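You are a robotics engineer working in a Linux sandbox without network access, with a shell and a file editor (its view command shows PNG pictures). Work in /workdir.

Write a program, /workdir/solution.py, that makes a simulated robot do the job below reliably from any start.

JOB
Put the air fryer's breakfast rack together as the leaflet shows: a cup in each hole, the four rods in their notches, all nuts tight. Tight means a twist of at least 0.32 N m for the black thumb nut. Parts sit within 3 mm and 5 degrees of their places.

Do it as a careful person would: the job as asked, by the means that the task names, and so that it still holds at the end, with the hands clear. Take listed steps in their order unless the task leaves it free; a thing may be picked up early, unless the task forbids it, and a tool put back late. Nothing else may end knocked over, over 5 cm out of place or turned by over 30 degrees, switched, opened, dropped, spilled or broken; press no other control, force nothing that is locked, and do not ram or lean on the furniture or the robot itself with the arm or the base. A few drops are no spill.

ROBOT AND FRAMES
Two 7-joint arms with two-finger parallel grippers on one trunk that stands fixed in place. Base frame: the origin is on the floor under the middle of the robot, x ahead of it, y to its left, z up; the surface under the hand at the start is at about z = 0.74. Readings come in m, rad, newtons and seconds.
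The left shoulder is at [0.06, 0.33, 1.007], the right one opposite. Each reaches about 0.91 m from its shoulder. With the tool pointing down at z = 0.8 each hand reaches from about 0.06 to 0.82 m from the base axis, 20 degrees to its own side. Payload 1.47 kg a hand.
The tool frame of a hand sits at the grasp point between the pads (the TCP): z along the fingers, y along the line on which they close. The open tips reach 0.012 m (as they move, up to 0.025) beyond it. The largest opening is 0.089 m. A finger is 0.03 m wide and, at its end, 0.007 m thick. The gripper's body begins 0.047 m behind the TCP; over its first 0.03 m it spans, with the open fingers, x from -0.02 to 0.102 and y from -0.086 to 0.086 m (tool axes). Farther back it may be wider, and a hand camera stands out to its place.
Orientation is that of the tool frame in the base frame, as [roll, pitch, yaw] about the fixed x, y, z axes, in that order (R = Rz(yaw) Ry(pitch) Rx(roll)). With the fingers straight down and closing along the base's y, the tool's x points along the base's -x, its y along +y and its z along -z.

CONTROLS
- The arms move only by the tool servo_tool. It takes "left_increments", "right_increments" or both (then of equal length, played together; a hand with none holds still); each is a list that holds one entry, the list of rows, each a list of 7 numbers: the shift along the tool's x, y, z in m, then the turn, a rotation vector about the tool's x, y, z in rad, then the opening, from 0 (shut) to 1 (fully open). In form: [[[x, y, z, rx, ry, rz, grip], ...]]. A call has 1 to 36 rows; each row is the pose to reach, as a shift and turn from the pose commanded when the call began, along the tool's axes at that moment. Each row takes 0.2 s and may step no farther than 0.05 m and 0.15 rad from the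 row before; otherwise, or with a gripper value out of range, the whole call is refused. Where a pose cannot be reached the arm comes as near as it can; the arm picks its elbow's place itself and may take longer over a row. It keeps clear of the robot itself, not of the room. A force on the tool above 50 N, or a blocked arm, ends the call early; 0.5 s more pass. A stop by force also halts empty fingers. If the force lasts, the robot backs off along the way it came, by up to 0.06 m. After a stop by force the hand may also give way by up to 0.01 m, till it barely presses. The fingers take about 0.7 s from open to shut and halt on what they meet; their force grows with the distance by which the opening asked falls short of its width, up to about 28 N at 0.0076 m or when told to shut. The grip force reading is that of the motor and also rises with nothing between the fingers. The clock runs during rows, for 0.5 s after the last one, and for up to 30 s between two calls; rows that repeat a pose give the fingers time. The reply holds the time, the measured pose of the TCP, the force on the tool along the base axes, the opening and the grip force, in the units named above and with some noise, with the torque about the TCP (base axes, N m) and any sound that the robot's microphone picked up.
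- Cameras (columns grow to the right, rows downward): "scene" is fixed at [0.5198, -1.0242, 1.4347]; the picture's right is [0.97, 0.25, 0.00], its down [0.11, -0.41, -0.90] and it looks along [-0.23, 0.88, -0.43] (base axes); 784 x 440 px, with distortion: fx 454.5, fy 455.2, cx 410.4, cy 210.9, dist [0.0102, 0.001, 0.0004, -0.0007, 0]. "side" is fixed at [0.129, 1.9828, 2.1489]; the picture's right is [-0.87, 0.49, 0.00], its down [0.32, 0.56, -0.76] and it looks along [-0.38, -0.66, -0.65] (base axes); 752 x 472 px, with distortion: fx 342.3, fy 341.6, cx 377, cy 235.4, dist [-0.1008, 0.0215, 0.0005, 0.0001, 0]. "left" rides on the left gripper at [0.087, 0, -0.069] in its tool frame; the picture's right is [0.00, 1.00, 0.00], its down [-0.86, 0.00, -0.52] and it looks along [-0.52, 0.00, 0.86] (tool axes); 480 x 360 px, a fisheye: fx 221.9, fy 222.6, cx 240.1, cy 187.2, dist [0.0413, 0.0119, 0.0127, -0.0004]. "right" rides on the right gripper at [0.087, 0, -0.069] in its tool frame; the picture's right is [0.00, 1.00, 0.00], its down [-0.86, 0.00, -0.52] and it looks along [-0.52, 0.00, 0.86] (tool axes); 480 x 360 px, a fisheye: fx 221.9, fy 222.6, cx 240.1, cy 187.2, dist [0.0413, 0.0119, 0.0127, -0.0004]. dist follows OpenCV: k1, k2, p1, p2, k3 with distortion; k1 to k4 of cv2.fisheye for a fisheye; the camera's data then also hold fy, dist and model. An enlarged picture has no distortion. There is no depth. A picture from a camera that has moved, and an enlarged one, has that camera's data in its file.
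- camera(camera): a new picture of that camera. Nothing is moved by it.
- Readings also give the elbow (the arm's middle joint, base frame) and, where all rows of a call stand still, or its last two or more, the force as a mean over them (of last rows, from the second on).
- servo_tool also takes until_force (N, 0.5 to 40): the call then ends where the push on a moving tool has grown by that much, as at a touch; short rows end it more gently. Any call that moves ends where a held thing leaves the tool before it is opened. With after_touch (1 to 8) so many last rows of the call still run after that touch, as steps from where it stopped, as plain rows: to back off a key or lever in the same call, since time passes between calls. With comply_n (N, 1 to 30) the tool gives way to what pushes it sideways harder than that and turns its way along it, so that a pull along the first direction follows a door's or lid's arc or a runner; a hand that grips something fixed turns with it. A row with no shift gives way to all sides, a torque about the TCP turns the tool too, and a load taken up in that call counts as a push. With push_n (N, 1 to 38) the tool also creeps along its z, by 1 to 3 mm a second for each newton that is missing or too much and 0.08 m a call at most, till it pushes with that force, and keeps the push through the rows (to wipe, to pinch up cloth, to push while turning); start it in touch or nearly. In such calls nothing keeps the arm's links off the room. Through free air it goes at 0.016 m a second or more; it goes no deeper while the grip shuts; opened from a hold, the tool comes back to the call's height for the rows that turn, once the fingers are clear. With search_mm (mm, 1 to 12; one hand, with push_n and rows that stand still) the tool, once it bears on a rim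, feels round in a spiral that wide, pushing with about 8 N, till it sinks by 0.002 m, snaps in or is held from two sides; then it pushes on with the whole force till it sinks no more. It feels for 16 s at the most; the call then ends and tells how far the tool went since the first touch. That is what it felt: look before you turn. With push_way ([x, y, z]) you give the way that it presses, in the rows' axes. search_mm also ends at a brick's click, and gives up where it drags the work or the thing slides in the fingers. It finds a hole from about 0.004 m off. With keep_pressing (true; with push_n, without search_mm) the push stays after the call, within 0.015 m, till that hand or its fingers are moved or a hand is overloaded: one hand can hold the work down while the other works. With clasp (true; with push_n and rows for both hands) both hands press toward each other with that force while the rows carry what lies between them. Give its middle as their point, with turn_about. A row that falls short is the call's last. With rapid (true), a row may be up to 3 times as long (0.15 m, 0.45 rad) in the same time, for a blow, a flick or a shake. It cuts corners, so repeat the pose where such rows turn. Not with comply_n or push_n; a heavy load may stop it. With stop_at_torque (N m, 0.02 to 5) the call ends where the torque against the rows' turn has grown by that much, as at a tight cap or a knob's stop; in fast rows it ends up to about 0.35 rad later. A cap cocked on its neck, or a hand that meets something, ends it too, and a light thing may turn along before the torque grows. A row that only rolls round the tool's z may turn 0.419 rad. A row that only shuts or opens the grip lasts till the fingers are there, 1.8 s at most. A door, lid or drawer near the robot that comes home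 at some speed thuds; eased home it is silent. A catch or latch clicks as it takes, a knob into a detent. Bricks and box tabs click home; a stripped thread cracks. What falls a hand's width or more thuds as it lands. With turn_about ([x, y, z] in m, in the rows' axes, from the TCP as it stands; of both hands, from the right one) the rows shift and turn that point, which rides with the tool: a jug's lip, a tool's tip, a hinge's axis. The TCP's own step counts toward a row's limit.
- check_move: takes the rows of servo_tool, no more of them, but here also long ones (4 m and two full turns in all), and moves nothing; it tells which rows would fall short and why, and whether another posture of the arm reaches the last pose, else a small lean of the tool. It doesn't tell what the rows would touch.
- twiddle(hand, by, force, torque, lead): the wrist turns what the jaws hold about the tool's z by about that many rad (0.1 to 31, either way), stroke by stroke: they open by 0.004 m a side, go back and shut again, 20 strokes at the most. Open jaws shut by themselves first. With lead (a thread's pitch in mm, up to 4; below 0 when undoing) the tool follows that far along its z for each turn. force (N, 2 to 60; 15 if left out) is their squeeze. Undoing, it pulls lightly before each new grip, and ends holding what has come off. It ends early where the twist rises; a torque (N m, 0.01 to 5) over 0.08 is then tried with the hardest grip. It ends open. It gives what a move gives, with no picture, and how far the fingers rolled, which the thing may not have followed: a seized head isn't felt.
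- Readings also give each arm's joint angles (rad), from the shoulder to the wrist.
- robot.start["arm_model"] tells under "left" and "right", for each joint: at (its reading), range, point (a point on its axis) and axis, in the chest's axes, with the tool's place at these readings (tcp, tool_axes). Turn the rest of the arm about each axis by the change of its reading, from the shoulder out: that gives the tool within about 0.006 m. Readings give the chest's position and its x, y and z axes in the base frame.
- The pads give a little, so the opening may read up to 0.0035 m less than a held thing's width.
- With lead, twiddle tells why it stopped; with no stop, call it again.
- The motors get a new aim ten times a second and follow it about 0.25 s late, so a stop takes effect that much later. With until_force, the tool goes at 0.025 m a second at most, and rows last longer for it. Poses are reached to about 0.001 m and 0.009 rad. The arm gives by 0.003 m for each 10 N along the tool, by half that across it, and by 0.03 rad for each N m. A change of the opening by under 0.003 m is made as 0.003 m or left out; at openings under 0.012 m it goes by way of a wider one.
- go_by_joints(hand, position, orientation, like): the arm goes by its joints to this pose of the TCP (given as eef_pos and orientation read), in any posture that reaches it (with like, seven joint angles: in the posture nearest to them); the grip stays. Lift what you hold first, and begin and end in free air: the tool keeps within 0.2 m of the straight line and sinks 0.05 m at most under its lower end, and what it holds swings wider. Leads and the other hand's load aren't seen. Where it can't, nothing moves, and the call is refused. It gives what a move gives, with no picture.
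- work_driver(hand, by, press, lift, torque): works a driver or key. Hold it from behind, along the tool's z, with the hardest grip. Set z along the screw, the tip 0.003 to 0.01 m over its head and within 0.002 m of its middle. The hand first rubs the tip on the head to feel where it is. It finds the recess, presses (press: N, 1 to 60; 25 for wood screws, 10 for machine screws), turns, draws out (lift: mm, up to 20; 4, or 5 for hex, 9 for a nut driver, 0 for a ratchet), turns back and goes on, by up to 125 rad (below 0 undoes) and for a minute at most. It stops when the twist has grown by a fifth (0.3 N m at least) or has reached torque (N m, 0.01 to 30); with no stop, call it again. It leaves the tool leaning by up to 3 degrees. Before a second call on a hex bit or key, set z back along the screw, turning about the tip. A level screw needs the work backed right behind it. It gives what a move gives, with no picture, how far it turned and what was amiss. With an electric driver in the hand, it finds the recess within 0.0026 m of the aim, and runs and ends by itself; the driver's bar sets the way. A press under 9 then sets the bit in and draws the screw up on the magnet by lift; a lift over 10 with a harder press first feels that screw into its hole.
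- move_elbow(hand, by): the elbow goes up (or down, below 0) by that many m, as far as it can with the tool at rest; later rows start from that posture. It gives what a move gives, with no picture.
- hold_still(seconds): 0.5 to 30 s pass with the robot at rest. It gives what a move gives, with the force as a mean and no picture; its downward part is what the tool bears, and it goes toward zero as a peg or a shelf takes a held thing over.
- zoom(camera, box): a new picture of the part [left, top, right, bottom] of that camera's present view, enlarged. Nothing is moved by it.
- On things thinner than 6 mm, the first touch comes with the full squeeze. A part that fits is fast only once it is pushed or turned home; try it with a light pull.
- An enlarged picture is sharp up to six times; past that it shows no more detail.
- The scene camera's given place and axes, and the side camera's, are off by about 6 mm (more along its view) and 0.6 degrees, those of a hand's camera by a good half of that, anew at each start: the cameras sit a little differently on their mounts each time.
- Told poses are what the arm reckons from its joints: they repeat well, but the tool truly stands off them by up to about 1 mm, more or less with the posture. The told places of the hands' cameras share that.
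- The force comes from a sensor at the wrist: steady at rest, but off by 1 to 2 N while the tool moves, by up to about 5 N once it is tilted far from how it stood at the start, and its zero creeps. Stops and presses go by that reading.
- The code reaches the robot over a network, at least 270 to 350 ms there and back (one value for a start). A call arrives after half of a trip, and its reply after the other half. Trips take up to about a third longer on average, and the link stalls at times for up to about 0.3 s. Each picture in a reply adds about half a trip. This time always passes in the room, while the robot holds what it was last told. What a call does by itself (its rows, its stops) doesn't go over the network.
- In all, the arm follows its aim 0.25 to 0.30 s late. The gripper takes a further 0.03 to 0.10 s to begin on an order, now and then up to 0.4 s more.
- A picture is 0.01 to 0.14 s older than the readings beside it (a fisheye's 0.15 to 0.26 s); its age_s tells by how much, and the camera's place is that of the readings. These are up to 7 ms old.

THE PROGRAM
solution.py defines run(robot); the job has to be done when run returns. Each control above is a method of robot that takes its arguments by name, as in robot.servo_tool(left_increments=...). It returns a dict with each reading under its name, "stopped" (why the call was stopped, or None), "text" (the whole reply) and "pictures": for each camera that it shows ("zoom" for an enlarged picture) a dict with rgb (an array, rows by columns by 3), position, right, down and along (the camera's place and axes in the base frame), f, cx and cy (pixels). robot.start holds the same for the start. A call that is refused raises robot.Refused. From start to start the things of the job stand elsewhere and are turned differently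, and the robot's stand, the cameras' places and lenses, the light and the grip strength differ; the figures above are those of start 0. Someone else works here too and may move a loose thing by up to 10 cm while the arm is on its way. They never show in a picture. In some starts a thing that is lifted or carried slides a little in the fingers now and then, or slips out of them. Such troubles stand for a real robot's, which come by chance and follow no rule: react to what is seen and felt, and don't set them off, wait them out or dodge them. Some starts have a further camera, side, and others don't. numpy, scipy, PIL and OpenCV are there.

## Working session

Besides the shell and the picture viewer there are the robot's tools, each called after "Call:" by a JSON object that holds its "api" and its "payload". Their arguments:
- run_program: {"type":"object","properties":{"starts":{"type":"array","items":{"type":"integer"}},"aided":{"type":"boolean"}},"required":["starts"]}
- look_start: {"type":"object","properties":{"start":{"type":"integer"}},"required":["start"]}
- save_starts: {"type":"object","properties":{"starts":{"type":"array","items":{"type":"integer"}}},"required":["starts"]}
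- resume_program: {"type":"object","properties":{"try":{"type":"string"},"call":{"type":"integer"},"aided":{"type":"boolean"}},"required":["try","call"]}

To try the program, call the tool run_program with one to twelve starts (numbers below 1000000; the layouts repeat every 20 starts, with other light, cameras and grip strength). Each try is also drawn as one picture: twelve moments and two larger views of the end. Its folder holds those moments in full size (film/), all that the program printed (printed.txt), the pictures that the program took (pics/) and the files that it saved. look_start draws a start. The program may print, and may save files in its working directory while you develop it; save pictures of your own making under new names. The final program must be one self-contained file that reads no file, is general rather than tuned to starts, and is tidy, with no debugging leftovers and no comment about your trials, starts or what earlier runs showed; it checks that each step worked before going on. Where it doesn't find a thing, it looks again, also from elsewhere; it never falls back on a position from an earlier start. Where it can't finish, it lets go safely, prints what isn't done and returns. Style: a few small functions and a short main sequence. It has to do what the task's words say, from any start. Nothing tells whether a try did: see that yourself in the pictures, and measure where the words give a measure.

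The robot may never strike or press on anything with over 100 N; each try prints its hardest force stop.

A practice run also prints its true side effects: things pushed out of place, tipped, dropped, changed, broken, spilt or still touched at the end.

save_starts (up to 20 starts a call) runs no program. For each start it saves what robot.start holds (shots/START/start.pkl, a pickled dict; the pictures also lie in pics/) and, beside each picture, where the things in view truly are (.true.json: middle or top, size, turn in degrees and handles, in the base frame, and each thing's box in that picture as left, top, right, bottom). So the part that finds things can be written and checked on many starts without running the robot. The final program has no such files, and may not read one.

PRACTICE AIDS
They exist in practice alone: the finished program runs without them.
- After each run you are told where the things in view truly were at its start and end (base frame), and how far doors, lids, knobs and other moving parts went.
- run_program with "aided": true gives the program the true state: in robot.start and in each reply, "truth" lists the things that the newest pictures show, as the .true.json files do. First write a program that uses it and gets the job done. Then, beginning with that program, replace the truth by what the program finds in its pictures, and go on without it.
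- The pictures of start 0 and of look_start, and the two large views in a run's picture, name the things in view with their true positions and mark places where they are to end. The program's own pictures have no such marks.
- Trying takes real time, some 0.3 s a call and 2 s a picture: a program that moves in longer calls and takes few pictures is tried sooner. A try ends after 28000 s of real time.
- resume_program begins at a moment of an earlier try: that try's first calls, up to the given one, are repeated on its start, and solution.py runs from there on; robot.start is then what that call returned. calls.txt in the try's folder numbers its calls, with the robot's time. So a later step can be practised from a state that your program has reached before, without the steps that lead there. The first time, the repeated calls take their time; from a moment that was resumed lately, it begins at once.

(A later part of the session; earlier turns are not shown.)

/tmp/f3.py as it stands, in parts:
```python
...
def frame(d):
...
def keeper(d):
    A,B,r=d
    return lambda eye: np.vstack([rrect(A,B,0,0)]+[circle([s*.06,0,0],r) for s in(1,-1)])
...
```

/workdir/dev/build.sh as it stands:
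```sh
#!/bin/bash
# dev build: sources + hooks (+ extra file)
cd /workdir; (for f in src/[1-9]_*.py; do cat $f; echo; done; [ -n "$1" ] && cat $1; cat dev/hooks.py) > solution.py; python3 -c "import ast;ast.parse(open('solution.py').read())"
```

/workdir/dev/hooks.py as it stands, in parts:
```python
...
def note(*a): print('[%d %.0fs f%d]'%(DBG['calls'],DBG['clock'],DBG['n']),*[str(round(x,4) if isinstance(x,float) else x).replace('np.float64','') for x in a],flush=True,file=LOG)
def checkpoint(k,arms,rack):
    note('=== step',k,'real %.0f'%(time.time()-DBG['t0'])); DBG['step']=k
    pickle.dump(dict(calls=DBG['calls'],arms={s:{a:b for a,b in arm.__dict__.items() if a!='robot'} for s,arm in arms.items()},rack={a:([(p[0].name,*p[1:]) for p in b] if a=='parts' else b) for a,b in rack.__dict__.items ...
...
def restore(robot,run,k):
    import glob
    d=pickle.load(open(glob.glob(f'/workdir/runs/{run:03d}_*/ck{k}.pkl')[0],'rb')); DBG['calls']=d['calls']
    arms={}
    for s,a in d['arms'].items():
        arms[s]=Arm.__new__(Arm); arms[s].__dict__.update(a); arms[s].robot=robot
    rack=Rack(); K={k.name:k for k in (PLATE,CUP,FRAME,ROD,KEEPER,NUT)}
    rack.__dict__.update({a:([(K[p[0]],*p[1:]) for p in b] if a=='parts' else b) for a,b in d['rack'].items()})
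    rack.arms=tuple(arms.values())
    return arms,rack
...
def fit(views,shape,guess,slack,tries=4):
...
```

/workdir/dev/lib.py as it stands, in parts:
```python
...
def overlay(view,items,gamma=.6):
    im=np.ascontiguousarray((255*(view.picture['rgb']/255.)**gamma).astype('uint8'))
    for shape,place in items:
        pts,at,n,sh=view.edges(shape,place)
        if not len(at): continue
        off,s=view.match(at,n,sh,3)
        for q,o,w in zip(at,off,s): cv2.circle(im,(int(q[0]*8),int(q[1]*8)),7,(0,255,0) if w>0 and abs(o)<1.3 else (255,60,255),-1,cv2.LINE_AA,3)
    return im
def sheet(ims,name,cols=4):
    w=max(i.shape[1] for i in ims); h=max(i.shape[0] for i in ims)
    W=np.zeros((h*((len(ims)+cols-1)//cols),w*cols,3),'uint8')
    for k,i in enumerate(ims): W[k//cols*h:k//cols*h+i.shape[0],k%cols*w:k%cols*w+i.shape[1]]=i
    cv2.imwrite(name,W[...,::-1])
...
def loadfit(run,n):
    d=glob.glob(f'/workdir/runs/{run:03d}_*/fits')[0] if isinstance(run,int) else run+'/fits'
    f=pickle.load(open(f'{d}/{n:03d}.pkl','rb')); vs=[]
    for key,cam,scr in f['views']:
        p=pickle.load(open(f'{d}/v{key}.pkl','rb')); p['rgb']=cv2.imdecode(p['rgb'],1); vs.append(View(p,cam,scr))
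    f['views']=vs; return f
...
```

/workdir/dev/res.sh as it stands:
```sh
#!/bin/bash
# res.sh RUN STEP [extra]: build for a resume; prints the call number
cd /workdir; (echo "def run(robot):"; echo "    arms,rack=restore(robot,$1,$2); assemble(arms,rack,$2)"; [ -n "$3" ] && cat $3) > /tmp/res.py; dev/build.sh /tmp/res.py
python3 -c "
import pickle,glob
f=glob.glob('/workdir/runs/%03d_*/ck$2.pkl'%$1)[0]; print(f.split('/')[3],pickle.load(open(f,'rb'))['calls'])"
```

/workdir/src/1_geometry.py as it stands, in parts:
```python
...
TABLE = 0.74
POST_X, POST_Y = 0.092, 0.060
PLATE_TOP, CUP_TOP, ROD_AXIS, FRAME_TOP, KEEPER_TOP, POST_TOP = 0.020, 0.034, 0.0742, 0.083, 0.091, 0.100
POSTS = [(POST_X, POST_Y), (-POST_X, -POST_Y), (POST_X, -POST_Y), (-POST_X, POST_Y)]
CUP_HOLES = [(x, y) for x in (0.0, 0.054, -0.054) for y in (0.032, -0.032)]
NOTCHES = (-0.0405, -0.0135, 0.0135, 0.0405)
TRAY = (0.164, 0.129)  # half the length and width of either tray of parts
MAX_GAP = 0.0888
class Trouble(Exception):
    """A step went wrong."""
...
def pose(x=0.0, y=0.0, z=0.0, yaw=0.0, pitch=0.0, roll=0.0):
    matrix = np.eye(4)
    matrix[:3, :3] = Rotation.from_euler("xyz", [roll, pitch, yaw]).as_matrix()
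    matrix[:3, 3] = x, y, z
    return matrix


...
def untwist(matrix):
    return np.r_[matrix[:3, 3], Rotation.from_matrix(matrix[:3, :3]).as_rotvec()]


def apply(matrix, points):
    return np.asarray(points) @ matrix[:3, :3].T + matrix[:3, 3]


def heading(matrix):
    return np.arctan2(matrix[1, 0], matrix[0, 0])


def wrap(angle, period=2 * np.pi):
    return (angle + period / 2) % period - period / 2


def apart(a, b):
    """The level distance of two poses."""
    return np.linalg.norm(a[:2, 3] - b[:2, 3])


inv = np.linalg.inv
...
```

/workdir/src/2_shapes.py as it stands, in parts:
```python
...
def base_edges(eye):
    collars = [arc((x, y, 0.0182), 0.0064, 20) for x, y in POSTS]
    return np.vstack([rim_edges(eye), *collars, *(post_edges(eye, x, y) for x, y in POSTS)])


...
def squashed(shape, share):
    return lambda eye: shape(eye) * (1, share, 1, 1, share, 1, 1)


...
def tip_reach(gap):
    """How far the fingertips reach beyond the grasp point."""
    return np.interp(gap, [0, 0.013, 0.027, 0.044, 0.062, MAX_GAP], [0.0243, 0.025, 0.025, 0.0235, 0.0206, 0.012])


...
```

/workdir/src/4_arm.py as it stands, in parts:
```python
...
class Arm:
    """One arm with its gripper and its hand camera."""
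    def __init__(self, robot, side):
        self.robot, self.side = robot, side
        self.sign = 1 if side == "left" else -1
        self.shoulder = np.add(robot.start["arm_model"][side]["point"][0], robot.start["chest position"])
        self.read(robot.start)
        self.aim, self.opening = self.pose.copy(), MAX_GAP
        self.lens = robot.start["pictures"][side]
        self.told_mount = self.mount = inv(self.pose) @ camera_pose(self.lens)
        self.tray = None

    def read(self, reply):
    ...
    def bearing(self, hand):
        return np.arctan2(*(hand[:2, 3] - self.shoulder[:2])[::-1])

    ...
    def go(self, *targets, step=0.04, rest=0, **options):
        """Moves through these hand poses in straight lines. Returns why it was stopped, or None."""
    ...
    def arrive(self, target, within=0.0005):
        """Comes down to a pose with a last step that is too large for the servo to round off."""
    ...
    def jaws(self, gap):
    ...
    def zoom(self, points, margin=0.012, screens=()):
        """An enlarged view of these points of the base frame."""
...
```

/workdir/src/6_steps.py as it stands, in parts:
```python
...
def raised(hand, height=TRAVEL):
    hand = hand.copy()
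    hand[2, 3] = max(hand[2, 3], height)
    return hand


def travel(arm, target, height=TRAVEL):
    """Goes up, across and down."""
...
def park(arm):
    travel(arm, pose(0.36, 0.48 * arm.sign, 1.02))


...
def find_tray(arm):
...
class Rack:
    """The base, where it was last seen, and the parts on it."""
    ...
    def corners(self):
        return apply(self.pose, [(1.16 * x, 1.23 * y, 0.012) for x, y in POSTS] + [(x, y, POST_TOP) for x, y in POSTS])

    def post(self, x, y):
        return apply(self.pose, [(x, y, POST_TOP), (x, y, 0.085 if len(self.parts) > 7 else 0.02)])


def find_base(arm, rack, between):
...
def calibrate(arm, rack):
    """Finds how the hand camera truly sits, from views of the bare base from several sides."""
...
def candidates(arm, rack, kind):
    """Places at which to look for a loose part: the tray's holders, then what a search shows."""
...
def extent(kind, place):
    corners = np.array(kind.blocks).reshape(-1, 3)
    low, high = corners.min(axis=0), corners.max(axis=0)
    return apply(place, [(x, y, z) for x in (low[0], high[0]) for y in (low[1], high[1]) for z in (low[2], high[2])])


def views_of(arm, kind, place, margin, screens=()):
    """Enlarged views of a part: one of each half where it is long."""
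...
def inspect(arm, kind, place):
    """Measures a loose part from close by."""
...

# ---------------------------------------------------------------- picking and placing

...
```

Call:
{"api": "run_program", "payload": {"starts": [0,1,2,3,4,5,6,7]}}

```text
start 0: the program ran to its end; ended at 4 s after 1 calls; force stops 0; side effects: none; picture: runs/020_start0/film.png
truly, at the start (base frame, m): rack base middle [0.475, 0.138, 0.79], turned 177.0 degrees; cup plate middle [0.55, 0.415, 0.766], turned -90.0 degrees; egg cup middle [0.433, 0.519, 0.759], turned -143.0 degrees; egg cup middle [0.425, 0.415, 0.759], turned -90.0 degrees; egg cup middle [0.425, 0.339, 0.759], turned -90.0 degrees; egg cup middle [0.351, 0.491, 0.759], turned -90.0 degrees; egg cup middle [0.351, 0.415, 0.759], turned -90.0 degrees; egg cup middle [0.351, 0.339, 0.759], turned -90.0 degrees; side frame middle [0.613, -0.11, 0.775], turned -90.0 degrees; keeper bar middle [0.531, -0.11, 0.756], turned -90.0 degrees; side frame middle [0.573, -0.11, 0.775], turned -90.0 degrees; keeper bar middle [0.493, -0.11, 0.756], turned -90.0 degrees; sausage rod middle [0.452, -0.155, 0.758], turned 0.0 degrees; sausage rod middle [0.414, -0.155, 0.758], turned 0.0 degrees; sausage rod middle [0.376, -0.155, 0.758], turned 0.0 degrees; sausage rod middle [0.338, -0.155, 0.758], turned 0.0 degrees
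truly, at the end (base frame, m): rack base middle [0.475, 0.138, 0.79], turned 177.0 degrees; cup plate middle [0.55, 0.415, 0.766], turned -90.0 degrees; egg cup middle [0.433, 0.519, 0.759], turned -143.0 degrees; egg cup middle [0.425, 0.415, 0.759], turned -90.0 degrees; egg cup middle [0.425, 0.339, 0.759], turned -90.0 degrees; egg cup middle [0.351, 0.491, 0.759], turned -90.0 degrees; egg cup middle [0.351, 0.415, 0.759], turned -90.0 degrees; egg cup middle [0.351, 0.339, 0.759], turned -90.0 degrees; side frame middle [0.613, -0.11, 0.775], turned -90.0 degrees; keeper bar middle [0.531, -0.11, 0.756], turned -90.0 degrees; side frame middle [0.573, -0.11, 0.775], turned -90.0 degrees; keeper bar middle [0.493, -0.11, 0.756], turned -90.0 degrees; sausage rod middle [0.452, -0.155, 0.758], turned 0.0 degrees; sausage rod middle [0.414, -0.155, 0.758], turned 0.0 degrees; sausage rod middle [0.376, -0.155, 0.758], turned 0.0 degrees; sausage rod middle [0.338, -0.155, 0.758], turned 0.0 degrees
23.1 22.8 0.0

start 1: the program ran to its end; ended at 4 s after 1 calls; force stops 0; side effects: none; picture: runs/020_start1/film.png
truly, at the start (base frame, m): rack base middle [0.551, 0.073, 0.79], turned 106.0 degrees; cup plate middle [0.615, 0.369, 0.766], turned -90.0 degrees; egg cup middle [0.49, 0.445, 0.759], turned -90.0 degrees; egg cup middle [0.49, 0.369, 0.759], turned -90.0 degrees; egg cup middle [0.49, 0.293, 0.759], turned -90.0 degrees; egg cup middle [0.416, 0.445, 0.759], turned -90.0 degrees; egg cup middle [0.416, 0.369, 0.759], turned -90.0 degrees; egg cup middle [0.416, 0.293, 0.759], turned -90.0 degrees; side frame middle [0.663, -0.16, 0.775], turned -90.0 degrees; keeper bar middle [0.581, -0.16, 0.756], turned -90.0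 degrees; side frame middle [0.623, -0.16, 0.775], turned -90.0 degrees; keeper bar middle [0.543, -0.16, 0.756], turned -90.0 degrees; sausage rod middle [0.503, -0.205, 0.758], turned 0.0 degrees; sausage rod middle [0.465, -0.205, 0.758], turned 0.0 degrees; sausage rod middle [0.427, -0.205, 0.758], turned 0.0 degrees; sausage rod middle [0.389, -0.205, 0.758], turned 0.0 degrees
truly, at the end (base frame, m): rack base middle [0.551, 0.073, 0.79], turned 106.0 degrees; cup plate middle [0.615, 0.369, 0.766], turned -90.0 degrees; egg cup middle [0.49, 0.445, 0.759], turned -90.0 degrees; egg cup middle [0.49, 0.369, 0.759], turned -90.0 degrees; egg cup middle [0.49, 0.293, 0.759], turned -90.0 degrees; egg cup middle [0.416, 0.445, 0.759], turned -90.0 degrees; egg cup middle [0.416, 0.369, 0.759], turned -90.0 degrees; egg cup middle [0.416, 0.293, 0.759], turned -90.0 degrees; side frame middle [0.663, -0.16, 0.775], turned -90.0 degrees; keeper bar middle [0.581, -0.16, 0.756], turned -90.0 degrees; side frame middle [0.623, -0.16, 0.775], turned -90.0 degrees; keeper bar middle [0.543, -0.16, 0.756], turned -90.0 degrees; sausage rod middle [0.503, -0.205, 0.758], turned 0.0 degrees; sausage rod middle [0.465, -0.205, 0.758], turned 0.0 degrees; sausage rod middle [0.427, -0.205, 0.758], turned 0.0 degrees; sausage rod middle [0.389, -0.205, 0.758], turned 0.0 degrees
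22.6 22.9 0.0

start 2: the program ran to its end; ended at 3 s after 1 calls; force stops 0; side effects: none; picture: runs/020_start2/film.png
truly, at the start (base frame, m): rack base middle [0.394, 0.074, 0.79], turned 74.0 degrees; cup plate middle [0.501, 0.36, 0.766], turned -90.0 degrees; egg cup middle [0.376, 0.436, 0.759], turned -90.0 degrees; egg cup middle [0.376, 0.36, 0.759], turned -90.0 degrees; egg cup middle [0.376, 0.284, 0.759], turned -90.0 degrees; egg cup middle [0.302, 0.436, 0.759], turned -90.0 degrees; egg cup middle [0.302, 0.36, 0.759], turned -90.0 degrees; egg cup middle [0.302, 0.284, 0.759], turned -90.0 degrees; side frame middle [0.563, -0.16, 0.775], turned -90.0 degrees; keeper bar middle [0.481, -0.16, 0.756], turned -90.0 degrees; side frame middle [0.523, -0.16, 0.775], turned -90.0 degrees; keeper bar middle [0.443, -0.16, 0.756], turned -90.0 degrees; sausage rod middle [0.403, -0.205, 0.758], turned 0.0 degrees; sausage rod middle [0.365, -0.205, 0.758], turned 0.0 degrees; sausage rod middle [0.327, -0.205, 0.758], turned 0.0 degrees; sausage rod middle [0.289, -0.205, 0.758], turned 0.0 degrees
truly, at the end (base frame, m): rack base middle [0.394, 0.074, 0.79], turned 74.0 degrees; cup plate middle [0.501, 0.36, 0.766], turned -90.0 degrees; egg cup middle [0.376, 0.436, 0.759], turned -90.0 degrees; egg cup middle [0.376, 0.36, 0.759], turned -90.0 degrees; egg cup middle [0.376, 0.284, 0.759], turned -90.0 degrees; egg cup middle [0.302, 0.436, 0.759], turned -90.0 degrees; egg cup middle [0.302, 0.36, 0.759], turned -90.0 degrees; egg cup middle [0.302, 0.284, 0.759], turned -90.0 degrees; side frame middle [0.563, -0.16, 0.775], turned -90.0 degrees; keeper bar middle [0.481, -0.16, 0.756], turned -90.0 degrees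; side frame middle [0.523, -0.16, 0.775], turned -90.0 degrees; keeper bar middle [0.443, -0.16, 0.756], turned -90.0 degrees; sausage rod middle [0.403, -0.205, 0.758], turned 0.0 degrees; sausage rod middle [0.365, -0.205, 0.758], turned 0.0 degrees; sausage rod middle [0.327, -0.205, 0.758], turned 0.0 degrees; sausage rod middle [0.289, -0.205, 0.758], turned 0.0 degrees
20.3 19.7 0.0

start 3: the program ran to its end; ended at 3 s after 1 calls; force stops 0; side effects: none; picture: runs/020_start3/film.png
truly, at the start (base frame, m): rack base middle [0.41, 0.17, 0.79], turned -177.0 degrees; cup plate middle [0.5, 0.465, 0.766], turned -90.0 degrees; egg cup middle [0.37, 0.549, 0.759], turned 61.0 degrees; egg cup middle [0.375, 0.465, 0.759], turned -90.0 degrees; egg cup middle [0.375, 0.389, 0.759], turned -90.0 degrees; egg cup middle [0.301, 0.541, 0.759], turned -90.0 degrees; egg cup middle [0.301, 0.465, 0.759], turned -90.0 degrees; egg cup middle [0.301, 0.389, 0.759], turned -90.0 degrees; side frame middle [0.563, -0.06, 0.775], turned -90.0 degrees; keeper bar middle [0.481, -0.06, 0.756], turned -90.0 degrees; side frame middle [0.523, -0.06, 0.775], turned -90.0 degrees; keeper bar middle [0.443, -0.06, 0.756], turned -90.0 degrees; sausage rod middle [0.402, -0.105, 0.758], turned 0.0 degrees; sausage rod middle [0.364, -0.105, 0.758], turned 0.0 degrees; sausage rod middle [0.326, -0.105, 0.758], turned 0.0 degrees; sausage rod middle [0.288, -0.105, 0.758], turned 0.0 degrees
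truly, at the end (base frame, m): rack base middle [0.41, 0.17, 0.79], turned -177.0 degrees; cup plate middle [0.5, 0.465, 0.766], turned -90.0 degrees; egg cup middle [0.37, 0.549, 0.759], turned 61.0 degrees; egg cup middle [0.375, 0.465, 0.759], turned -90.0 degrees; egg cup middle [0.375, 0.389, 0.759], turned -90.0 degrees; egg cup middle [0.301, 0.541, 0.759], turned -90.0 degrees; egg cup middle [0.301, 0.465, 0.759], turned -90.0 degrees; egg cup middle [0.301, 0.389, 0.759], turned -90.0 degrees; side frame middle [0.563, -0.06, 0.775], turned -90.0 degrees; keeper bar middle [0.481, -0.06, 0.756], turned -90.0 degrees; side frame middle [0.523, -0.06, 0.775], turned -90.0 degrees; keeper bar middle [0.443, -0.06, 0.756], turned -90.0 degrees; sausage rod middle [0.402, -0.105, 0.758], turned 0.0 degrees; sausage rod middle [0.364, -0.105, 0.758], turned 0.0 degrees; sausage rod middle [0.326, -0.105, 0.758], turned 0.0 degrees; sausage rod middle [0.288, -0.105, 0.758], turned 0.0 degrees
20.5 22.9 0.0

start 4: the program ran to its end; ended at 3 s after 1 calls; force stops 0; side effects: none; picture: runs/020_start4/film.png
truly, at the start (base frame, m): rack base middle [0.443, 0.088, 0.79], turned -154.0 degrees; cup plate middle [0.5, 0.365, 0.766], turned -90.0 degrees; egg cup middle [0.375, 0.441, 0.759], turned -90.0 degrees; egg cup middle [0.375, 0.365, 0.759], turned -90.0 degrees; egg cup middle [0.375, 0.289, 0.759], turned -90.0 degrees; egg cup middle [0.301, 0.441, 0.759], turned -90.0 degrees; egg cup middle [0.301, 0.365, 0.759], turned -90.0 degrees; egg cup middle [0.301, 0.289, 0.759], turned -90.0 degrees; side frame middle [0.563, -0.16, 0.775], turned -90.0 degrees; keeper bar middle [0.481, -0.16, 0.756], turned -90.0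 degrees; side frame middle [0.523, -0.16, 0.775], turned -90.0 degrees; keeper bar middle [0.443, -0.16, 0.756], turned -90.0 degrees; sausage rod middle [0.402, -0.205, 0.758], turned 0.0 degrees; sausage rod middle [0.364, -0.205, 0.758], turned 0.0 degrees; sausage rod middle [0.326, -0.205, 0.758], turned 0.0 degrees; sausage rod middle [0.288, -0.205, 0.758], turned 0.0 degrees
truly, at the end (base frame, m): rack base middle [0.443, 0.088, 0.79], turned -154.0 degrees; cup plate middle [0.5, 0.365, 0.766], turned -90.0 degrees; egg cup middle [0.375, 0.441, 0.759], turned -90.0 degrees; egg cup middle [0.375, 0.365, 0.759], turned -90.0 degrees; egg cup middle [0.375, 0.289, 0.759], turned -90.0 degrees; egg cup middle [0.301, 0.441, 0.759], turned -90.0 degrees; egg cup middle [0.301, 0.365, 0.759], turned -90.0 degrees; egg cup middle [0.301, 0.289, 0.759], turned -90.0 degrees; side frame middle [0.563, -0.16, 0.775], turned -90.0 degrees; keeper bar middle [0.481, -0.16, 0.756], turned -90.0 degrees; side frame middle [0.523, -0.16, 0.775], turned -90.0 degrees; keeper bar middle [0.443, -0.16, 0.756], turned -90.0 degrees; sausage rod middle [0.402, -0.205, 0.758], turned 0.0 degrees; sausage rod middle [0.364, -0.205, 0.758], turned 0.0 degrees; sausage rod middle [0.326, -0.205, 0.758], turned 0.0 degrees; sausage rod middle [0.288, -0.205, 0.758], turned 0.0 degrees
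20.7 22.5 0.0

start 5: the program ran to its end; ended at 4 s after 1 calls; force stops 0; side effects: none; picture: runs/020_start5/film.png
truly, at the start (base frame, m): rack base middle [0.396, 0.132, 0.79], turned -55.0 degrees; cup plate middle [0.5, 0.415, 0.766], turned -90.0 degrees; egg cup middle [0.388, 0.502, 0.759], turned -91.0 degrees; egg cup middle [0.375, 0.415, 0.759], turned -90.0 degrees; egg cup middle [0.375, 0.339, 0.759], turned -90.0 degrees; egg cup middle [0.301, 0.491, 0.759], turned -90.0 degrees; egg cup middle [0.301, 0.415, 0.759], turned -90.0 degrees; egg cup middle [0.301, 0.339, 0.759], turned -90.0 degrees; side frame middle [0.563, -0.11, 0.775], turned -90.0 degrees; keeper bar middle [0.481, -0.11, 0.756], turned -90.0 degrees; side frame middle [0.523, -0.11, 0.775], turned -90.0 degrees; keeper bar middle [0.443, -0.11, 0.756], turned -90.0 degrees; sausage rod middle [0.403, -0.155, 0.758], turned 0.0 degrees; sausage rod middle [0.365, -0.155, 0.758], turned 0.0 degrees; sausage rod middle [0.327, -0.155, 0.758], turned 0.0 degrees; sausage rod middle [0.289, -0.155, 0.758], turned 0.0 degrees
truly, at the end (base frame, m): rack base middle [0.396, 0.132, 0.79], turned -55.0 degrees; cup plate middle [0.5, 0.415, 0.766], turned -90.0 degrees; egg cup middle [0.388, 0.502, 0.759], turned -91.0 degrees; egg cup middle [0.375, 0.415, 0.759], turned -90.0 degrees; egg cup middle [0.375, 0.339, 0.759], turned -90.0 degrees; egg cup middle [0.301, 0.491, 0.759], turned -90.0 degrees; egg cup middle [0.301, 0.415, 0.759], turned -90.0 degrees; egg cup middle [0.301, 0.339, 0.759], turned -90.0 degrees; side frame middle [0.563, -0.11, 0.775], turned -90.0 degrees; keeper bar middle [0.481, -0.11, 0.756], turned -90.0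 degrees; side frame middle [0.523, -0.11, 0.775], turned -90.0 degrees; keeper bar middle [0.443, -0.11, 0.756], turned -90.0 degrees; sausage rod middle [0.403, -0.155, 0.758], turned 0.0 degrees; sausage rod middle [0.365, -0.155, 0.758], turned 0.0 degrees; sausage rod middle [0.327, -0.155, 0.758], turned 0.0 degrees; sausage rod middle [0.289, -0.155, 0.758], turned 0.0 degrees
20.1 22.3 0.0

start 6: the program ran to its end; ended at 4 s after 1 calls; force stops 0; side effects: none; picture: runs/020_start6/film.png
truly, at the start (base frame, m): rack base middle [0.546, 0.166, 0.79], turned -101.0 degrees; cup plate middle [0.55, 0.465, 0.766], turned -90.0 degrees; egg cup middle [0.425, 0.541, 0.759], turned -90.0 degrees; egg cup middle [0.425, 0.465, 0.759], turned -90.0 degrees; egg cup middle [0.425, 0.389, 0.759], turned -90.0 degrees; egg cup middle [0.351, 0.541, 0.759], turned -90.0 degrees; egg cup middle [0.351, 0.465, 0.759], turned -90.0 degrees; egg cup middle [0.351, 0.389, 0.759], turned -90.0 degrees; side frame middle [0.613, -0.06, 0.775], turned -90.0 degrees; keeper bar middle [0.531, -0.06, 0.756], turned -90.0 degrees; side frame middle [0.573, -0.06, 0.775], turned -90.0 degrees; keeper bar middle [0.493, -0.06, 0.756], turned -90.0 degrees; sausage rod middle [0.452, -0.105, 0.758], turned 0.0 degrees; sausage rod middle [0.414, -0.105, 0.758], turned 0.0 degrees; sausage rod middle [0.376, -0.105, 0.758], turned 0.0 degrees; sausage rod middle [0.338, -0.105, 0.758], turned 0.0 degrees
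truly, at the end (base frame, m): rack base middle [0.546, 0.166, 0.79], turned -101.0 degrees; cup plate middle [0.55, 0.465, 0.766], turned -90.0 degrees; egg cup middle [0.425, 0.541, 0.759], turned -90.0 degrees; egg cup middle [0.425, 0.465, 0.759], turned -90.0 degrees; egg cup middle [0.425, 0.389, 0.759], turned -90.0 degrees; egg cup middle [0.351, 0.541, 0.759], turned -90.0 degrees; egg cup middle [0.351, 0.465, 0.759], turned -90.0 degrees; egg cup middle [0.351, 0.389, 0.759], turned -90.0 degrees; side frame middle [0.613, -0.06, 0.775], turned -90.0 degrees; keeper bar middle [0.531, -0.06, 0.756], turned -90.0 degrees; side frame middle [0.573, -0.06, 0.775], turned -90.0 degrees; keeper bar middle [0.493, -0.06, 0.756], turned -90.0 degrees; sausage rod middle [0.452, -0.105, 0.758], turned 0.0 degrees; sausage rod middle [0.414, -0.105, 0.758], turned 0.0 degrees; sausage rod middle [0.376, -0.105, 0.758], turned 0.0 degrees; sausage rod middle [0.338, -0.105, 0.758], turned 0.0 degrees
20.4 22.8 0.0

start 7: the program ran to its end; ended at 4 s after 1 calls; force stops 0; side effects: none; picture: runs/020_start7/film.png
truly, at the start (base frame, m): rack base middle [0.507, 0.011, 0.79], turned 18.0 degrees; cup plate middle [0.547, 0.31, 0.766], turned -93.0 degrees; egg cup middle [0.426, 0.392, 0.759], turned -93.0 degrees; egg cup middle [0.422, 0.316, 0.759], turned -93.0 degrees; egg cup middle [0.418, 0.241, 0.759], turned -93.0 degrees; egg cup middle [0.352, 0.396, 0.759], turned -93.0 degrees; egg cup middle [0.348, 0.32, 0.759], turned -93.0 degrees; egg cup middle [0.344, 0.244, 0.759], turned -93.0 degrees; side frame middle [0.613, -0.21, 0.775], turned -90.0 degrees; keeper bar middle [0.531, -0.21, 0.756], turned -90.0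 degrees; side frame middle [0.573, -0.21, 0.775], turned -90.0 degrees; keeper bar middle [0.493, -0.21, 0.756], turned -90.0 degrees; sausage rod middle [0.453, -0.255, 0.758], turned 0.0 degrees; sausage rod middle [0.415, -0.255, 0.758], turned 0.0 degrees; sausage rod middle [0.377, -0.255, 0.758], turned 0.0 degrees; sausage rod middle [0.339, -0.255, 0.758], turned 0.0 degrees
truly, at the end (base frame, m): rack base middle [0.507, 0.011, 0.79], turned 18.0 degrees; cup plate middle [0.547, 0.31, 0.766], turned -93.0 degrees; egg cup middle [0.426, 0.392, 0.759], turned -93.0 degrees; egg cup middle [0.422, 0.316, 0.759], turned -93.0 degrees; egg cup middle [0.418, 0.241, 0.759], turned -93.0 degrees; egg cup middle [0.352, 0.396, 0.759], turned -93.0 degrees; egg cup middle [0.348, 0.32, 0.759], turned -93.0 degrees; egg cup middle [0.344, 0.244, 0.759], turned -93.0 degrees; side frame middle [0.613, -0.21, 0.775], turned -90.0 degrees; keeper bar middle [0.531, -0.21, 0.756], turned -90.0 degrees; side frame middle [0.573, -0.21, 0.775], turned -90.0 degrees; keeper bar middle [0.493, -0.21, 0.756], turned -90.0 degrees; sausage rod middle [0.453, -0.255, 0.758], turned 0.0 degrees; sausage rod middle [0.415, -0.255, 0.758], turned 0.0 degrees; sausage rod middle [0.377, -0.255, 0.758], turned 0.0 degrees; sausage rod middle [0.339, -0.255, 0.758], turned 0.0 degrees
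22.1 22.8 0.0
```

```bash
cd /workdir; cat > /tmp/a.py <<'E'
exec(open('/workdir/dev/lib.py').read())
def placed(shape,seat):
    def f(eye):
        e=shape(apply(inv(seat),eye)); return np.c_[apply(seat,e[:,:3]),e[:,3:6]@seat[:3,:3].T,e[:,6]]
    return f
ks=[placed(keeper_edges,pose(x,0,.0912,np.pi/2)) for x in (POST_X,-POST_X)]
rich=lambda eye: np.vstack([base_edges(eye)]+[k(eye) for k in ks])
ims=[]
for run,n in ((17,11),(18,2),(16,19)):
    f=loadfit(run,n)
    for sh in (base_edges,rich):
        p,q=fit(f['views'],sh,f['guess'],f['slack']); print(run,p[:3,3]*1e3,np.degrees(heading(p)),q)
        ims.append(overlay(f['views'][0],[(sh,p)]))
sheet(ims[:4],'/tmp/m.png',4)
E
python3 /tmp/a.py
```

```text
17 [416.76 140.03 740.15] -1.089355154974275 0.7473684210526316
17 [416.34 139.77 740.12] -0.9689318201971724 0.5872340425531914
18 [416.3  139.51 740.05] -0.3102205578231895 0.7712418300653595
18 [416.3  139.53 740.08] -0.3018223367860881 0.6445623342175066
16 [415.98 141.26 739.8 ] -0.30726188764467327 0.9098360655737705
16 [415.82 141.31 739.43] -0.3163917316667472 0.8291139240506329
```

View /tmp/m.png

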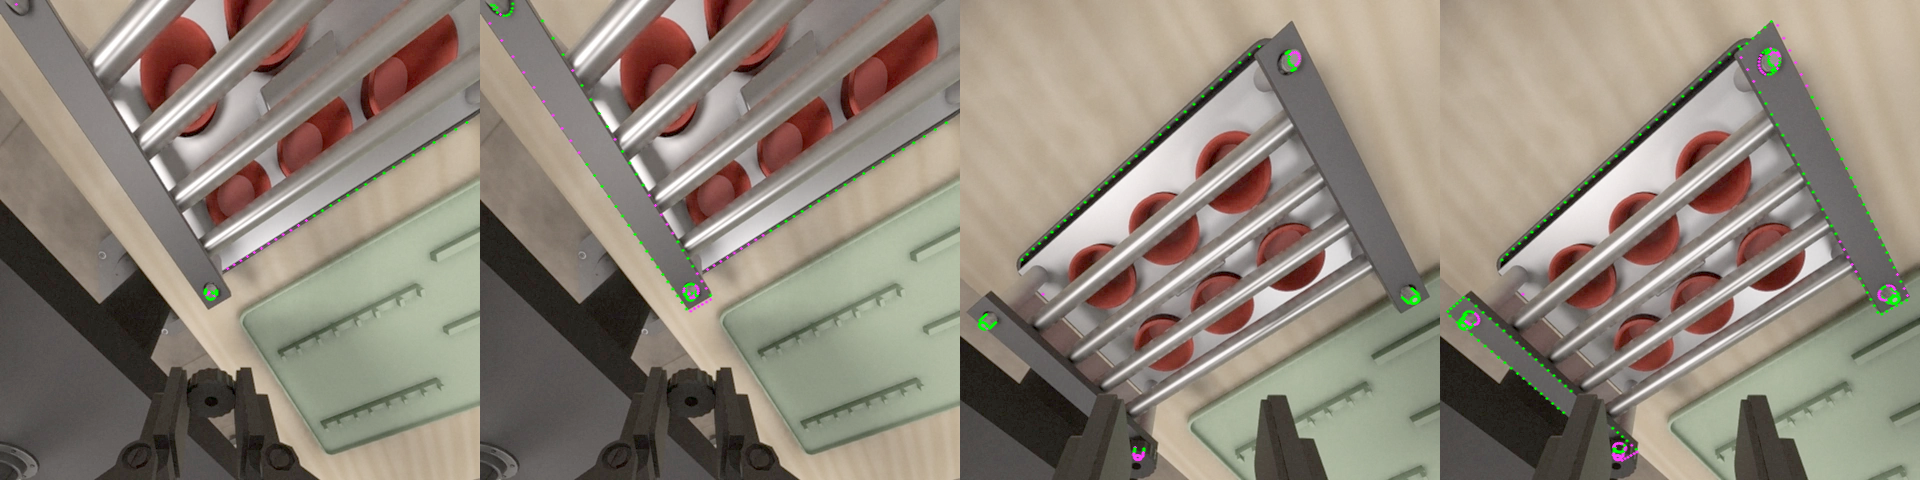

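```bash
cd /workdir; python3 - <<'E'
s=open('src/6_steps.py').read()
i=s.index('# ---------------------------------------------------------------- picking and placing')
open('src/6_find.py','w').write(s[:i].rstrip()+'\n')
import os; os.rename('src/6_steps.py','/tmp/6_steps_old.py')
E
cat > src/7_steps.py <<'E'
# ---------------------------------------------------------------- picking and placing

def easiest(arm, places):
    return min(places, key=lambda place: abs(arm.turn(place)))


def facing(arm, kind, place, others):
    """The part's pose, turned within its symmetry to suit the wrist and to keep the fingers off others."""
    if not kind.round:
        return easiest(arm, [place, place @ pose(yaw=np.pi)])

    def cost(option):
        near = [abs(apply(inv(option), other[:3, 3])[:2]) for other in others if apart(other, place) > 0.01]
        room = [np.linalg.norm(np.maximum(spot - (0.015, kind.room / 2 + 0.013), 0)) - kind.width / 2 for spot in near]
        return abs(arm.turn(option)) * 0.002 - min(room + [0.008])

    return min((pose(*place[:3, 3], arm.bearing(place) + turn) for turn in np.arange(-1.6, 1.7, 0.2)), key=cost)


def nominal_grip(kind):
    return pose(z=kind.depth - tip_reach(kind.width))


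def holds(arm, kind):
    return kind is CUP or (abs(arm.gap - kind.width + 0.001) < 0.004 and arm.gap > 0.0005)


def straddle(arm, kind, place):
    """Brings the open fingers down on both sides of a part."""
    hand = place @ inv(nominal_grip(kind))
    arm.opening = kind.room
    arm.go(hand @ pose(z=0.06), step=0.03)
    arm.arrive(hand @ pose(z=kind.depth + 0.008 + 0.02 * (kind is PLATE)), 0.001)
    if arm.go(hand, until_force=5, step=0.005):
        raise Trouble(f"the fingers met something on the way to the {kind.name}")


def grasp(arm, kind, place):
    straddle(arm, kind, place)
    arm.jaws(kind.width - kind.pinch)
    note("gripped", arm.gap, arm.squeeze, arm.force, untwist(inv(place) @ arm.pose @ nominal_grip(kind)) * 1e3)
    if not holds(arm, kind):
        arm.jaws(kind.room)
        raise Trouble(f"the fingers missed the {kind.name}")


def pick(arm, rack, kind):
    """Takes a loose part of this kind."""
    for place in candidates(arm, rack, kind):
        place = inspect(arm, kind, place)
        if place is not None:
            grasp(arm, kind, place)
            arm.grip = inv(arm.pose) @ place
            if arm.go(arm.aim @ pose(z=0.015), step=0.005):
                raise Trouble(f"the {kind.name} didn't come up")
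            return
    raise Trouble(f"no loose {kind.name} is to be seen")


def measure_grip(arm, kind):
    """Measures how the held part sits in the hand."""
    views = views_of(arm, kind, arm.pose @ arm.grip, 0.006)
    shape = squashed(kind.shape, (arm.gap + 0.001) / 0.044) if kind is CUP else kind.shape
    place, share = fit(views, shape, arm.pose @ arm.grip, (0.005, 0.001, 0.004, 0.015, 0.08, kind.spin if kind.round else 0.015))
    note("grip", untwist(inv(nominal_grip(kind)) @ inv(arm.pose) @ place) * 1e3, round(share, 2), arm.gap)
    if share < 0.5:
        raise Trouble(f"the {kind.name} isn't in the fingers as it was")
    arm.grip = inv(arm.pose) @ place
    if kind.round:
        arm.grip = arm.grip @ pose(yaw=-heading(arm.grip))


def measure_rack(arm, rack, held=(), posts=()):
    screens = rack.screens() + list(held)
    views = [arm.zoom(rack.corners(), 0.012, screens)] + [arm.zoom(rack.post(*post), 0.008, screens) for post in posts]
    place, share = fit(views, base_edges, rack.pose, (0.003, 0.003, 0.0006, 0, 0, 0.02))
    note("rack", untwist(inv(rack.pose) @ place) * 1e3, round(share, 2))
    if share < 0.5:
        raise Trouble("the rack isn't where it was")
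    rack.pose = pose(*place[:2, 3], TABLE, heading(place))


def draw_near(arm, rack):
    """Slides the rack, by what the hand holds, to the near end of the lane between the trays."""
    left, right = (other.tray for other in rack.arms)
    lane = pose(*(left[:3, 3] + right[:3, 3]) / 2, heading(right))
    hold = inv(rack.pose) @ arm.aim @ pose(z=0.001)
    turned = min((lane, lane @ pose(yaw=np.pi)), key=lambda place: abs(wrap(heading(place) - heading(rack.pose))))
    near = pose(*apply(right, (-0.06, TRAY[1] + 0.115, 0)), heading(turned))
    start = arm.pose
    stopped = arm.go(*(place @ hold for place in (pose(*lane[:3, 3], heading(rack.pose)), turned, near)), step=0.006, until_force=15)
    note("drawn", untwist(inv(start) @ arm.pose) * 1e3, arm.force, arm.torque, stopped)
    rack.pose = arm.pose @ inv(start) @ rack.pose
    rack.pose = pose(*rack.pose[:2, 3], TABLE, heading(rack.pose))


def approach(arm, rack, kind, seat):
    """A seat, turned within the part's symmetry so that the wrist and the fingers have room."""
    if kind is NUT:
        return seat @ pose(yaw=-arm.turn(rack.pose @ seat))
    if kind is CUP and seat[0, 3]:
        turn = arm.turn(rack.pose @ seat)
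        return seat @ pose(yaw=np.clip(turn, -2.9, 2.9) - turn)
    return inv(rack.pose) @ easiest(arm, [rack.pose @ seat, rack.pose @ seat @ pose(yaw=np.pi)])


def insert(arm, rack, kind, seat):
    """Sets the held part on its seat, a pose in the rack's frame."""
    rise = kind.entry + kind.below - seat[2, 3]
    travel(arm, rack.pose @ seat @ pose(z=rise) @ pose(*kind.peek) @ inv(arm.grip), TABLE + POST_TOP + 0.028 + kind.below - arm.grip[2, 3])
    measure_grip(arm, kind)
    posts = [post for post in POSTS if np.hypot(*(post - seat[:2, 3])) < 0.065 or kind is PLATE]
    held = [(arm.pose @ arm.grip, kind.blocks)]
    measure_rack(arm, rack, held, posts)
    target = rack.pose @ seat
    if kind is CUP:
        plate = rack.pose @ rack.parts[0][1]
        screens = rack.screens()[1:] + held
        seen, share = fit([arm.zoom(extent(PLATE, plate), 0.005, screens)], plate_edges, plate, (0.0015, 0.0015, 0.0005, 0, 0, 0.015))
        note("plate", untwist(inv(plate) @ seen) * 1e3, round(share, 2))
        target = seen @ inv(plate) @ target
    over = target @ pose(z=rise + 0.003) @ inv(arm.grip)
    arm.go(raised(over, arm.aim[2, 3]), step=0.02)
    arm.arrive(over)
    note("over", untwist(inv(over) @ arm.pose) * 1e3, arm.force)
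    stopped = arm.go(pose(z=-rise - 0.003 - 0.003) @ arm.aim, until_force=5, step=0.004)
    short = untwist(inv(target) @ arm.pose @ arm.grip)
    note("down", short * 1e3, arm.force, arm.torque, stopped and stopped[:40])
    if short[2] > 0.0025:
        raise Trouble(f"the {kind.name} didn't go home")


def let_go(arm, kind):
    arm.jaws(kind.width + 0.005)
    arm.grip = None
    arm.go(arm.aim @ pose(z=0.04), step=0.015)


def seated(arm, rack, kind, seat):
    """Whether a part of this kind is seen on this seat."""
    place = rack.pose @ seat
    arm.go(raised(arm.aim, place[2, 3] + 0.06))
    arm.opening = MAX_GAP
    travel(arm, place @ pose(-0.02, 0, 0.1), place[2, 3] + 0.1)
    views = views_of(arm, kind, place, 0.008, rack.screens())
    seen, share = fit(views, kind.shape, place, (0.003, 0.003, 0.002, 0.01, 0.01, kind.spin))
    off = untwist(inv(place) @ seen)
    note(kind.name, "seated", off * 1e3, round(share, 2))
    return share > 0.5 and np.linalg.norm(off[:3]) < 0.005


# ---------------------------------------------------------------- nuts

def twirl(arm, by, torque):
    """Turns the nut between the fingers. Returns how far, and whether its twist rose to this torque."""
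    reply = arm.read(arm.robot.twiddle(hand=arm.side, by=by, lead=1, torque=torque))
    arm.aim, arm.opening = arm.pose.copy(), arm.gap
    return reply["fingers rolled"], "torque asked" in (reply["stopped"] or "")


def run_down(arm):
    """Screws the nut in the fingers down its thread till it bears on the keeper."""
    start, turned = arm.aim, 0
    while turned < 45:
        rolled, firm = twirl(arm, 14, 0.15)
        turned += rolled
        note("run down", turned, firm, untwist(inv(start) @ arm.pose) * 1e3)
        if firm:
            return
        arm.go(start @ pose(z=-0.001 * turned / (2 * np.pi)), rest=1)
    raise Trouble("the nut doesn't take its thread")


def add_part(arm, rack, kind, seat):
    seat = approach(arm, rack, kind, seat)
    if arm.grip is None:
        pick(arm, rack, kind)
    insert(arm, rack, kind, seat @ pose(z=0.004 * (kind is NUT)))
    if kind is PLATE:
        draw_near(arm, rack)
    if kind is NUT:
        run_down(arm)
    let_go(arm, kind)
    if not seated(arm, rack, kind, approach(arm, rack, kind, seat)):
        raise Trouble(f"the {kind.name} isn't on its seat")
    rack.parts.append((kind, seat))


STEPS = [(PLATE, pose(z=PLATE_TOP))]
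STEPS += [(CUP, pose(x, y, CUP_TOP, np.pi * (x > 0) if x else np.pi / 2)) for x, y in CUP_HOLES]
STEPS += [(FRAME, pose(x, 0, FRAME_TOP, np.pi / 2)) for x in (POST_X, -POST_X)]
STEPS += [(ROD, pose(0, y, ROD_AXIS)) for y in NOTCHES]
STEPS += [(KEEPER, pose(x, 0, KEEPER_TOP, np.pi / 2)) for x in (POST_X, -POST_X)]
STEPS += [(NUT, pose(x, y, NUT_TOP)) for x, y in POSTS]


def assemble(arms, rack, first=0):
    left, right = arms["left"], arms["right"]
    for number, (kind, seat) in list(enumerate(STEPS))[first:]:
        checkpoint(number, arms, rack)
        arm = arms[kind.side]
        if number == 7:
            park(left)
            calibrate(right, rack)
        add_part(arm, rack, kind, seat)
    checkpoint(19, arms, rack)


def run(robot):
    arms = {side: Arm(robot, side) for side in ("left", "right")}
    left, right, rack = arms["left"], arms["right"], Rack()
    rack.arms = left, right
    right.tray = find_tray(right)
    park(right)
    left.tray = find_tray(left)
    find_base(left, rack, (left.tray[:2, 3] + right.tray[:2, 3]) / 2)
    calibrate(left, rack)
    assemble(arms, rack)
E
sed -i 's/^POSTS = /NUT_TOP = 0.1073\nPOSTS = /' src/1_geometry.py
sed -i 's/        self.tray = None/        self.tray = self.grip = None/' src/4_arm.py
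sed -i "s/arms\[s\]=Arm.__new__(Arm); /arms[s]=Arm.__new__(Arm); arms[s].grip=None; /" dev/hooks.py
dev/res.sh 16 15
```

```text
016_start6 416
```

Call:
{"api": "resume_program", "payload": {"try": "016_start6", "call": 416}}

```text
start 6: the program ran to its end; ended at 1276 s after 129 calls; force stops 0; side effects: none; picture: runs/021_start6/film.png
truly, at the start (base frame, m): rack base middle [0.546, 0.166, 0.79], turned -101.0 degrees; cup plate middle [0.55, 0.465, 0.766], turned -90.0 degrees; egg cup middle [0.425, 0.541, 0.759], turned -90.0 degrees; egg cup middle [0.425, 0.465, 0.759], turned -90.0 degrees; egg cup middle [0.425, 0.389, 0.759], turned -90.0 degrees; egg cup middle [0.351, 0.541, 0.759], turned -90.0 degrees; egg cup middle [0.351, 0.465, 0.759], turned -90.0 degrees; egg cup middle [0.351, 0.389, 0.759], turned -90.0 degrees; side frame middle [0.613, -0.06, 0.775], turned -90.0 degrees; keeper bar middle [0.531, -0.06, 0.756], turned -90.0 degrees; side frame middle [0.573, -0.06, 0.775], turned -90.0 degrees; keeper bar middle [0.493, -0.06, 0.756], turned -90.0 degrees; sausage rod middle [0.452, -0.105, 0.758], turned 0.0 degrees; sausage rod middle [0.414, -0.105, 0.758], turned 0.0 degrees; sausage rod middle [0.376, -0.105, 0.758], turned 0.0 degrees; sausage rod middle [0.338, -0.105, 0.758], turned 0.0 degrees
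truly, at the end (base frame, m): rack base middle [0.414, 0.142, 0.79], turned -180.0 degrees; cup plate middle [0.413, 0.141, 0.769], turned 0.0 degrees; egg cup middle [0.413, 0.174, 0.759], turned 150.0 degrees; egg cup middle [0.412, 0.11, 0.759], turned 161.0 degrees; egg cup middle [0.36, 0.174, 0.759], turned -101.0 degrees; egg cup middle [0.465, 0.174, 0.759], turned 54.0 degrees; egg cup middle [0.467, 0.111, 0.759], turned 69.0 degrees; egg cup middle [0.36, 0.109, 0.759], turned -104.0 degrees; side frame middle [0.322, 0.141, 0.792], turned -90.0 degrees; keeper bar middle [0.322, 0.142, 0.827], turned -90.0 degrees; side frame middle [0.506, 0.142, 0.792], turned -90.0 degrees; keeper bar middle [0.506, 0.142, 0.827], turned -90.0 degrees; sausage rod middle [0.413, 0.1, 0.814], turned -90.0 degrees; sausage rod middle [0.413, 0.127, 0.814], turned -90.0 degrees; sausage rod middle [0.413, 0.154, 0.814], turned -90.0 degrees; sausage rod middle [0.413, 0.182, 0.814], turned -90.0 degrees
real 448
```

```bash
cd /workdir; grep -v jaws runs/021_start6/log.txt | cut -c1-220
```

```text
[416 0s f0] === step 15 real 0
[420 692s f8] thumb nut candidates [([0.533, -0.167], 0.84, 0.93), ([0.563, -0.219], 0.83, 0.85), ([0.613, -0.167], 0.86, 0.73), ([0.586, -0.308], 0.84, 0.67), ([0.546, -0.395], 0.43, 0.88)]
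[423 697s f9] thumb nut seen at [ 533.73 -167.71  760.76] 19.0 1.0
[428 705s f9] gripped 0.0244 21.9 [ 0.1  1.  -0.6] [-0.23 -0.27  0.24  3.59 -1.   -0.01]
[433 712s f10] grip [   0.07   -0.62    0.07   -3.31   19.33 -210.3 ] 1.0 0.0239
[435 712s f11] rack [-0.2  -0.13 -0.15  0.    0.   -1.25] 0.91
[437 717s f11] over [ 0.31 -0.04  0.67 -2.83 -1.47  1.07] [ 0.3  1.1 -0.9]
[438 719s f11] down [-0.28  0.1  -0.32 -2.86  1.53  1.02] [-0.9  0.   2.7] [-0.27  0.1   0.01] None
[439 772s f11] TEXT twiddle ['fingers rolled: 13.998', 'strokes: 6']
[439 772s f11] run down 13.998 False [   -0.11    -0.14     1.68     9.45    -9.2  -1436.89]
[441 823s f11] STOP twiddle the twist at the wrist rose to the torque asked for
[441 823s f11] TEXT twiddle ['fingers rolled: 11.31', 'strokes: 6', 'stopped: the twist at the wrist rose to the torque asked for']
[441 823s f11] run down 25.308 True [  -0.52    1.02   -2.62   -3.7    -4.77 -952.76]
[448 832s f12] thumb nut seated [ 0.46  0.32  0.27 -0.44  0.84 72.98] 0.99
[448 832s f12] === step 16 real 117
[452 837s f20] thumb nut candidates [([0.563, -0.219], 0.84, 0.89), ([0.613, -0.167], 0.86, 0.74), ([0.586, -0.308], 0.84, 0.66), ([0.575, -0.43], 0.47, 0.66), ([0.262, -0.084], 0.41, 0.38)]
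[455 842s f21] thumb nut seen at [ 563.94 -220.12  760.39] 12.4 0.99
[460 851s f21] gripped 0.026 23.6 [0.8 1.7 1. ] [-0.18 -0.03  0.61  1.59  2.    0.4 ]
[465 858s f22] grip [ -0.44  -0.5   -0.73  -1.01  13.23 -17.68] 0.9 0.026
[467 858s f23] rack [  0.5   -0.72   0.04  -0.     0.   -14.25] 0.73
[469 863s f23] over [ 0.11  0.15  0.16 -2.54  1.24 -3.78] [-0.1  1.6 -1. ]
[470 864s f23] down [-0.25  0.06 -0.44 -0.48  3.24 -2.79] [ 0.2  2.  -0.4] [-0.24  0.06  0.01] stopped in row 3 (right hand): the force
[471 915s f23] TEXT twiddle ['fingers rolled: 13.998', 'strokes: 6']
[471 915s f23] run down 13.998 False [   -0.66     0.78    -1.89    -2.06   -20.   -1434.72]
[473 966s f23] STOP twiddle the twist at the wrist rose to the torque asked for
[473 966s f23] TEXT twiddle ['fingers rolled: 10.699', 'strokes: 6', 'stopped: the twist at the wrist rose to the torque asked for']
[473 966s f23] run down 24.697 True [  -1.34   -1.11   -3.59  -13.48   -5.56 -714.95]
[480 975s f24] thumb nut seated [ -0.97  -0.98   0.13  -0.66   0.98 -94.71] 0.97
[480 975s f24] === step 17 real 223
[484 981s f32] thumb nut candidates [([0.613, -0.168], 0.86, 0.72), ([0.586, -0.308], 0.85, 0.66), ([0.576, -0.43], 0.47, 0.67), ([0.262, -0.083], 0.42, 0.4), ([0.514, -0.427], 0.4, 0.39)]
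[487 986s f33] thumb nut seen at [ 614.14 -169.54  760.8 ] 16.3 1.0
[492 995s f33] gripped 0.0248 27.7 [-0.2  1.3 -1.1] [ 0.15 -0.43  0.2  -0.59 -0.    1.52]
[497 1003s f34] grip [  -0.42    0.06   -0.4   -11.08   12.88 -133.9 ] 0.97 0.0248
[499 1003s f35] rack [-0.8   0.26  0.01 -0.    0.   19.53] 0.71
[502 1010s f35] over [ 0.06  0.21  0.19  0.42 -2.41  1.45] [-0.4  1.4 -1.2]
[503 1012s f35] down [-0.13  0.84 -0.    0.4  -2.42  1.43] [ 0.1  1.8 -0.8] [-0.21  0.    0.01] stopped in row 3 (right hand): the force
[504 1066s f35] TEXT twiddle ['fingers rolled: 13.998', 'strokes: 6']
[504 1066s f35] run down 13.998 False [   -0.97     1.45    -0.8     -3.82    -1.62 -1440.1 ]
[506 1118s f35] STOP twiddle the twist at the wrist rose to the torque asked for
[506 1118s f35] TEXT twiddle ['fingers rolled: 11.222', 'strokes: 6', 'stopped: the twist at the wrist rose to the torque asked for']
[506 1118s f35] run down 25.22 True [  -1.54   -0.     -3.38   13.86   -5.8  -857.06]
[513 1128s f36] thumb nut seated [   0.23    0.13    0.38   -0.88    0.49 -160.33] 0.98
[513 1128s f36] === step 18 real 333
[517 1133s f44] thumb nut candidates [([0.586, -0.308], 0.84, 0.65), ([0.575, -0.428], 0.46, 0.65), ([0.263, -0.083], 0.41, 0.39), ([0.514, -0.428], 0.4, 0.38), ([0.343, -0.046], 0.27, 0.38)]
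[520 1138s f45] thumb nut seen at [ 589.23 -313.41  756.79] 2.4 1.0
[525 1147s f45] gripped 0.0239 21.9 [ 0.1  1.7 -0.9] [ 0.52  0.28  0.21 -0.6   4.    1.93]
[530 1156s f46] grip [  -1.84   -0.84   -1.2    -1.34   14.08 -133.51] 0.91 0.0239
[532 1156s f47] rack [ 0.29  0.03  0.02 -0.    0.   -1.54] 0.93
[534 1161s f47] over [ 0.25 -0.07 -0.02  1.23  0.13  2.07] [ 0.3  1.4 -1.2]
[535 1163s f47] down [-0.45 -0.12 -1.02  3.19  4.14  4.11] [ 0.4  1.6 -0.3] [-0.28  0.14  0.01] stopped in row 3 (right hand): the force
[536 1215s f47] TEXT twiddle ['fingers rolled: 13.998', 'strokes: 6']
[536 1215s f47] run down 13.998 False [   -1.92     0.5     -0.18     6.21   -13.14 -1441.92]
[538 1266s f47] STOP twiddle the twist at the wrist rose to the torque asked for
[538 1266s f47] TEXT twiddle ['fingers rolled: 10.873', 'strokes: 6', 'stopped: the twist at the wrist rose to the torque asked for']
[538 1266s f47] run down 24.871 True [  -2.36    0.63   -3.28    8.92   -5.78 -744.96]
[545 1275s f48] thumb nut seated [ -0.43   0.9    0.15  -0.79   1.03 100.82] 0.98
[545 1275s f48] === step 19 real 448
```

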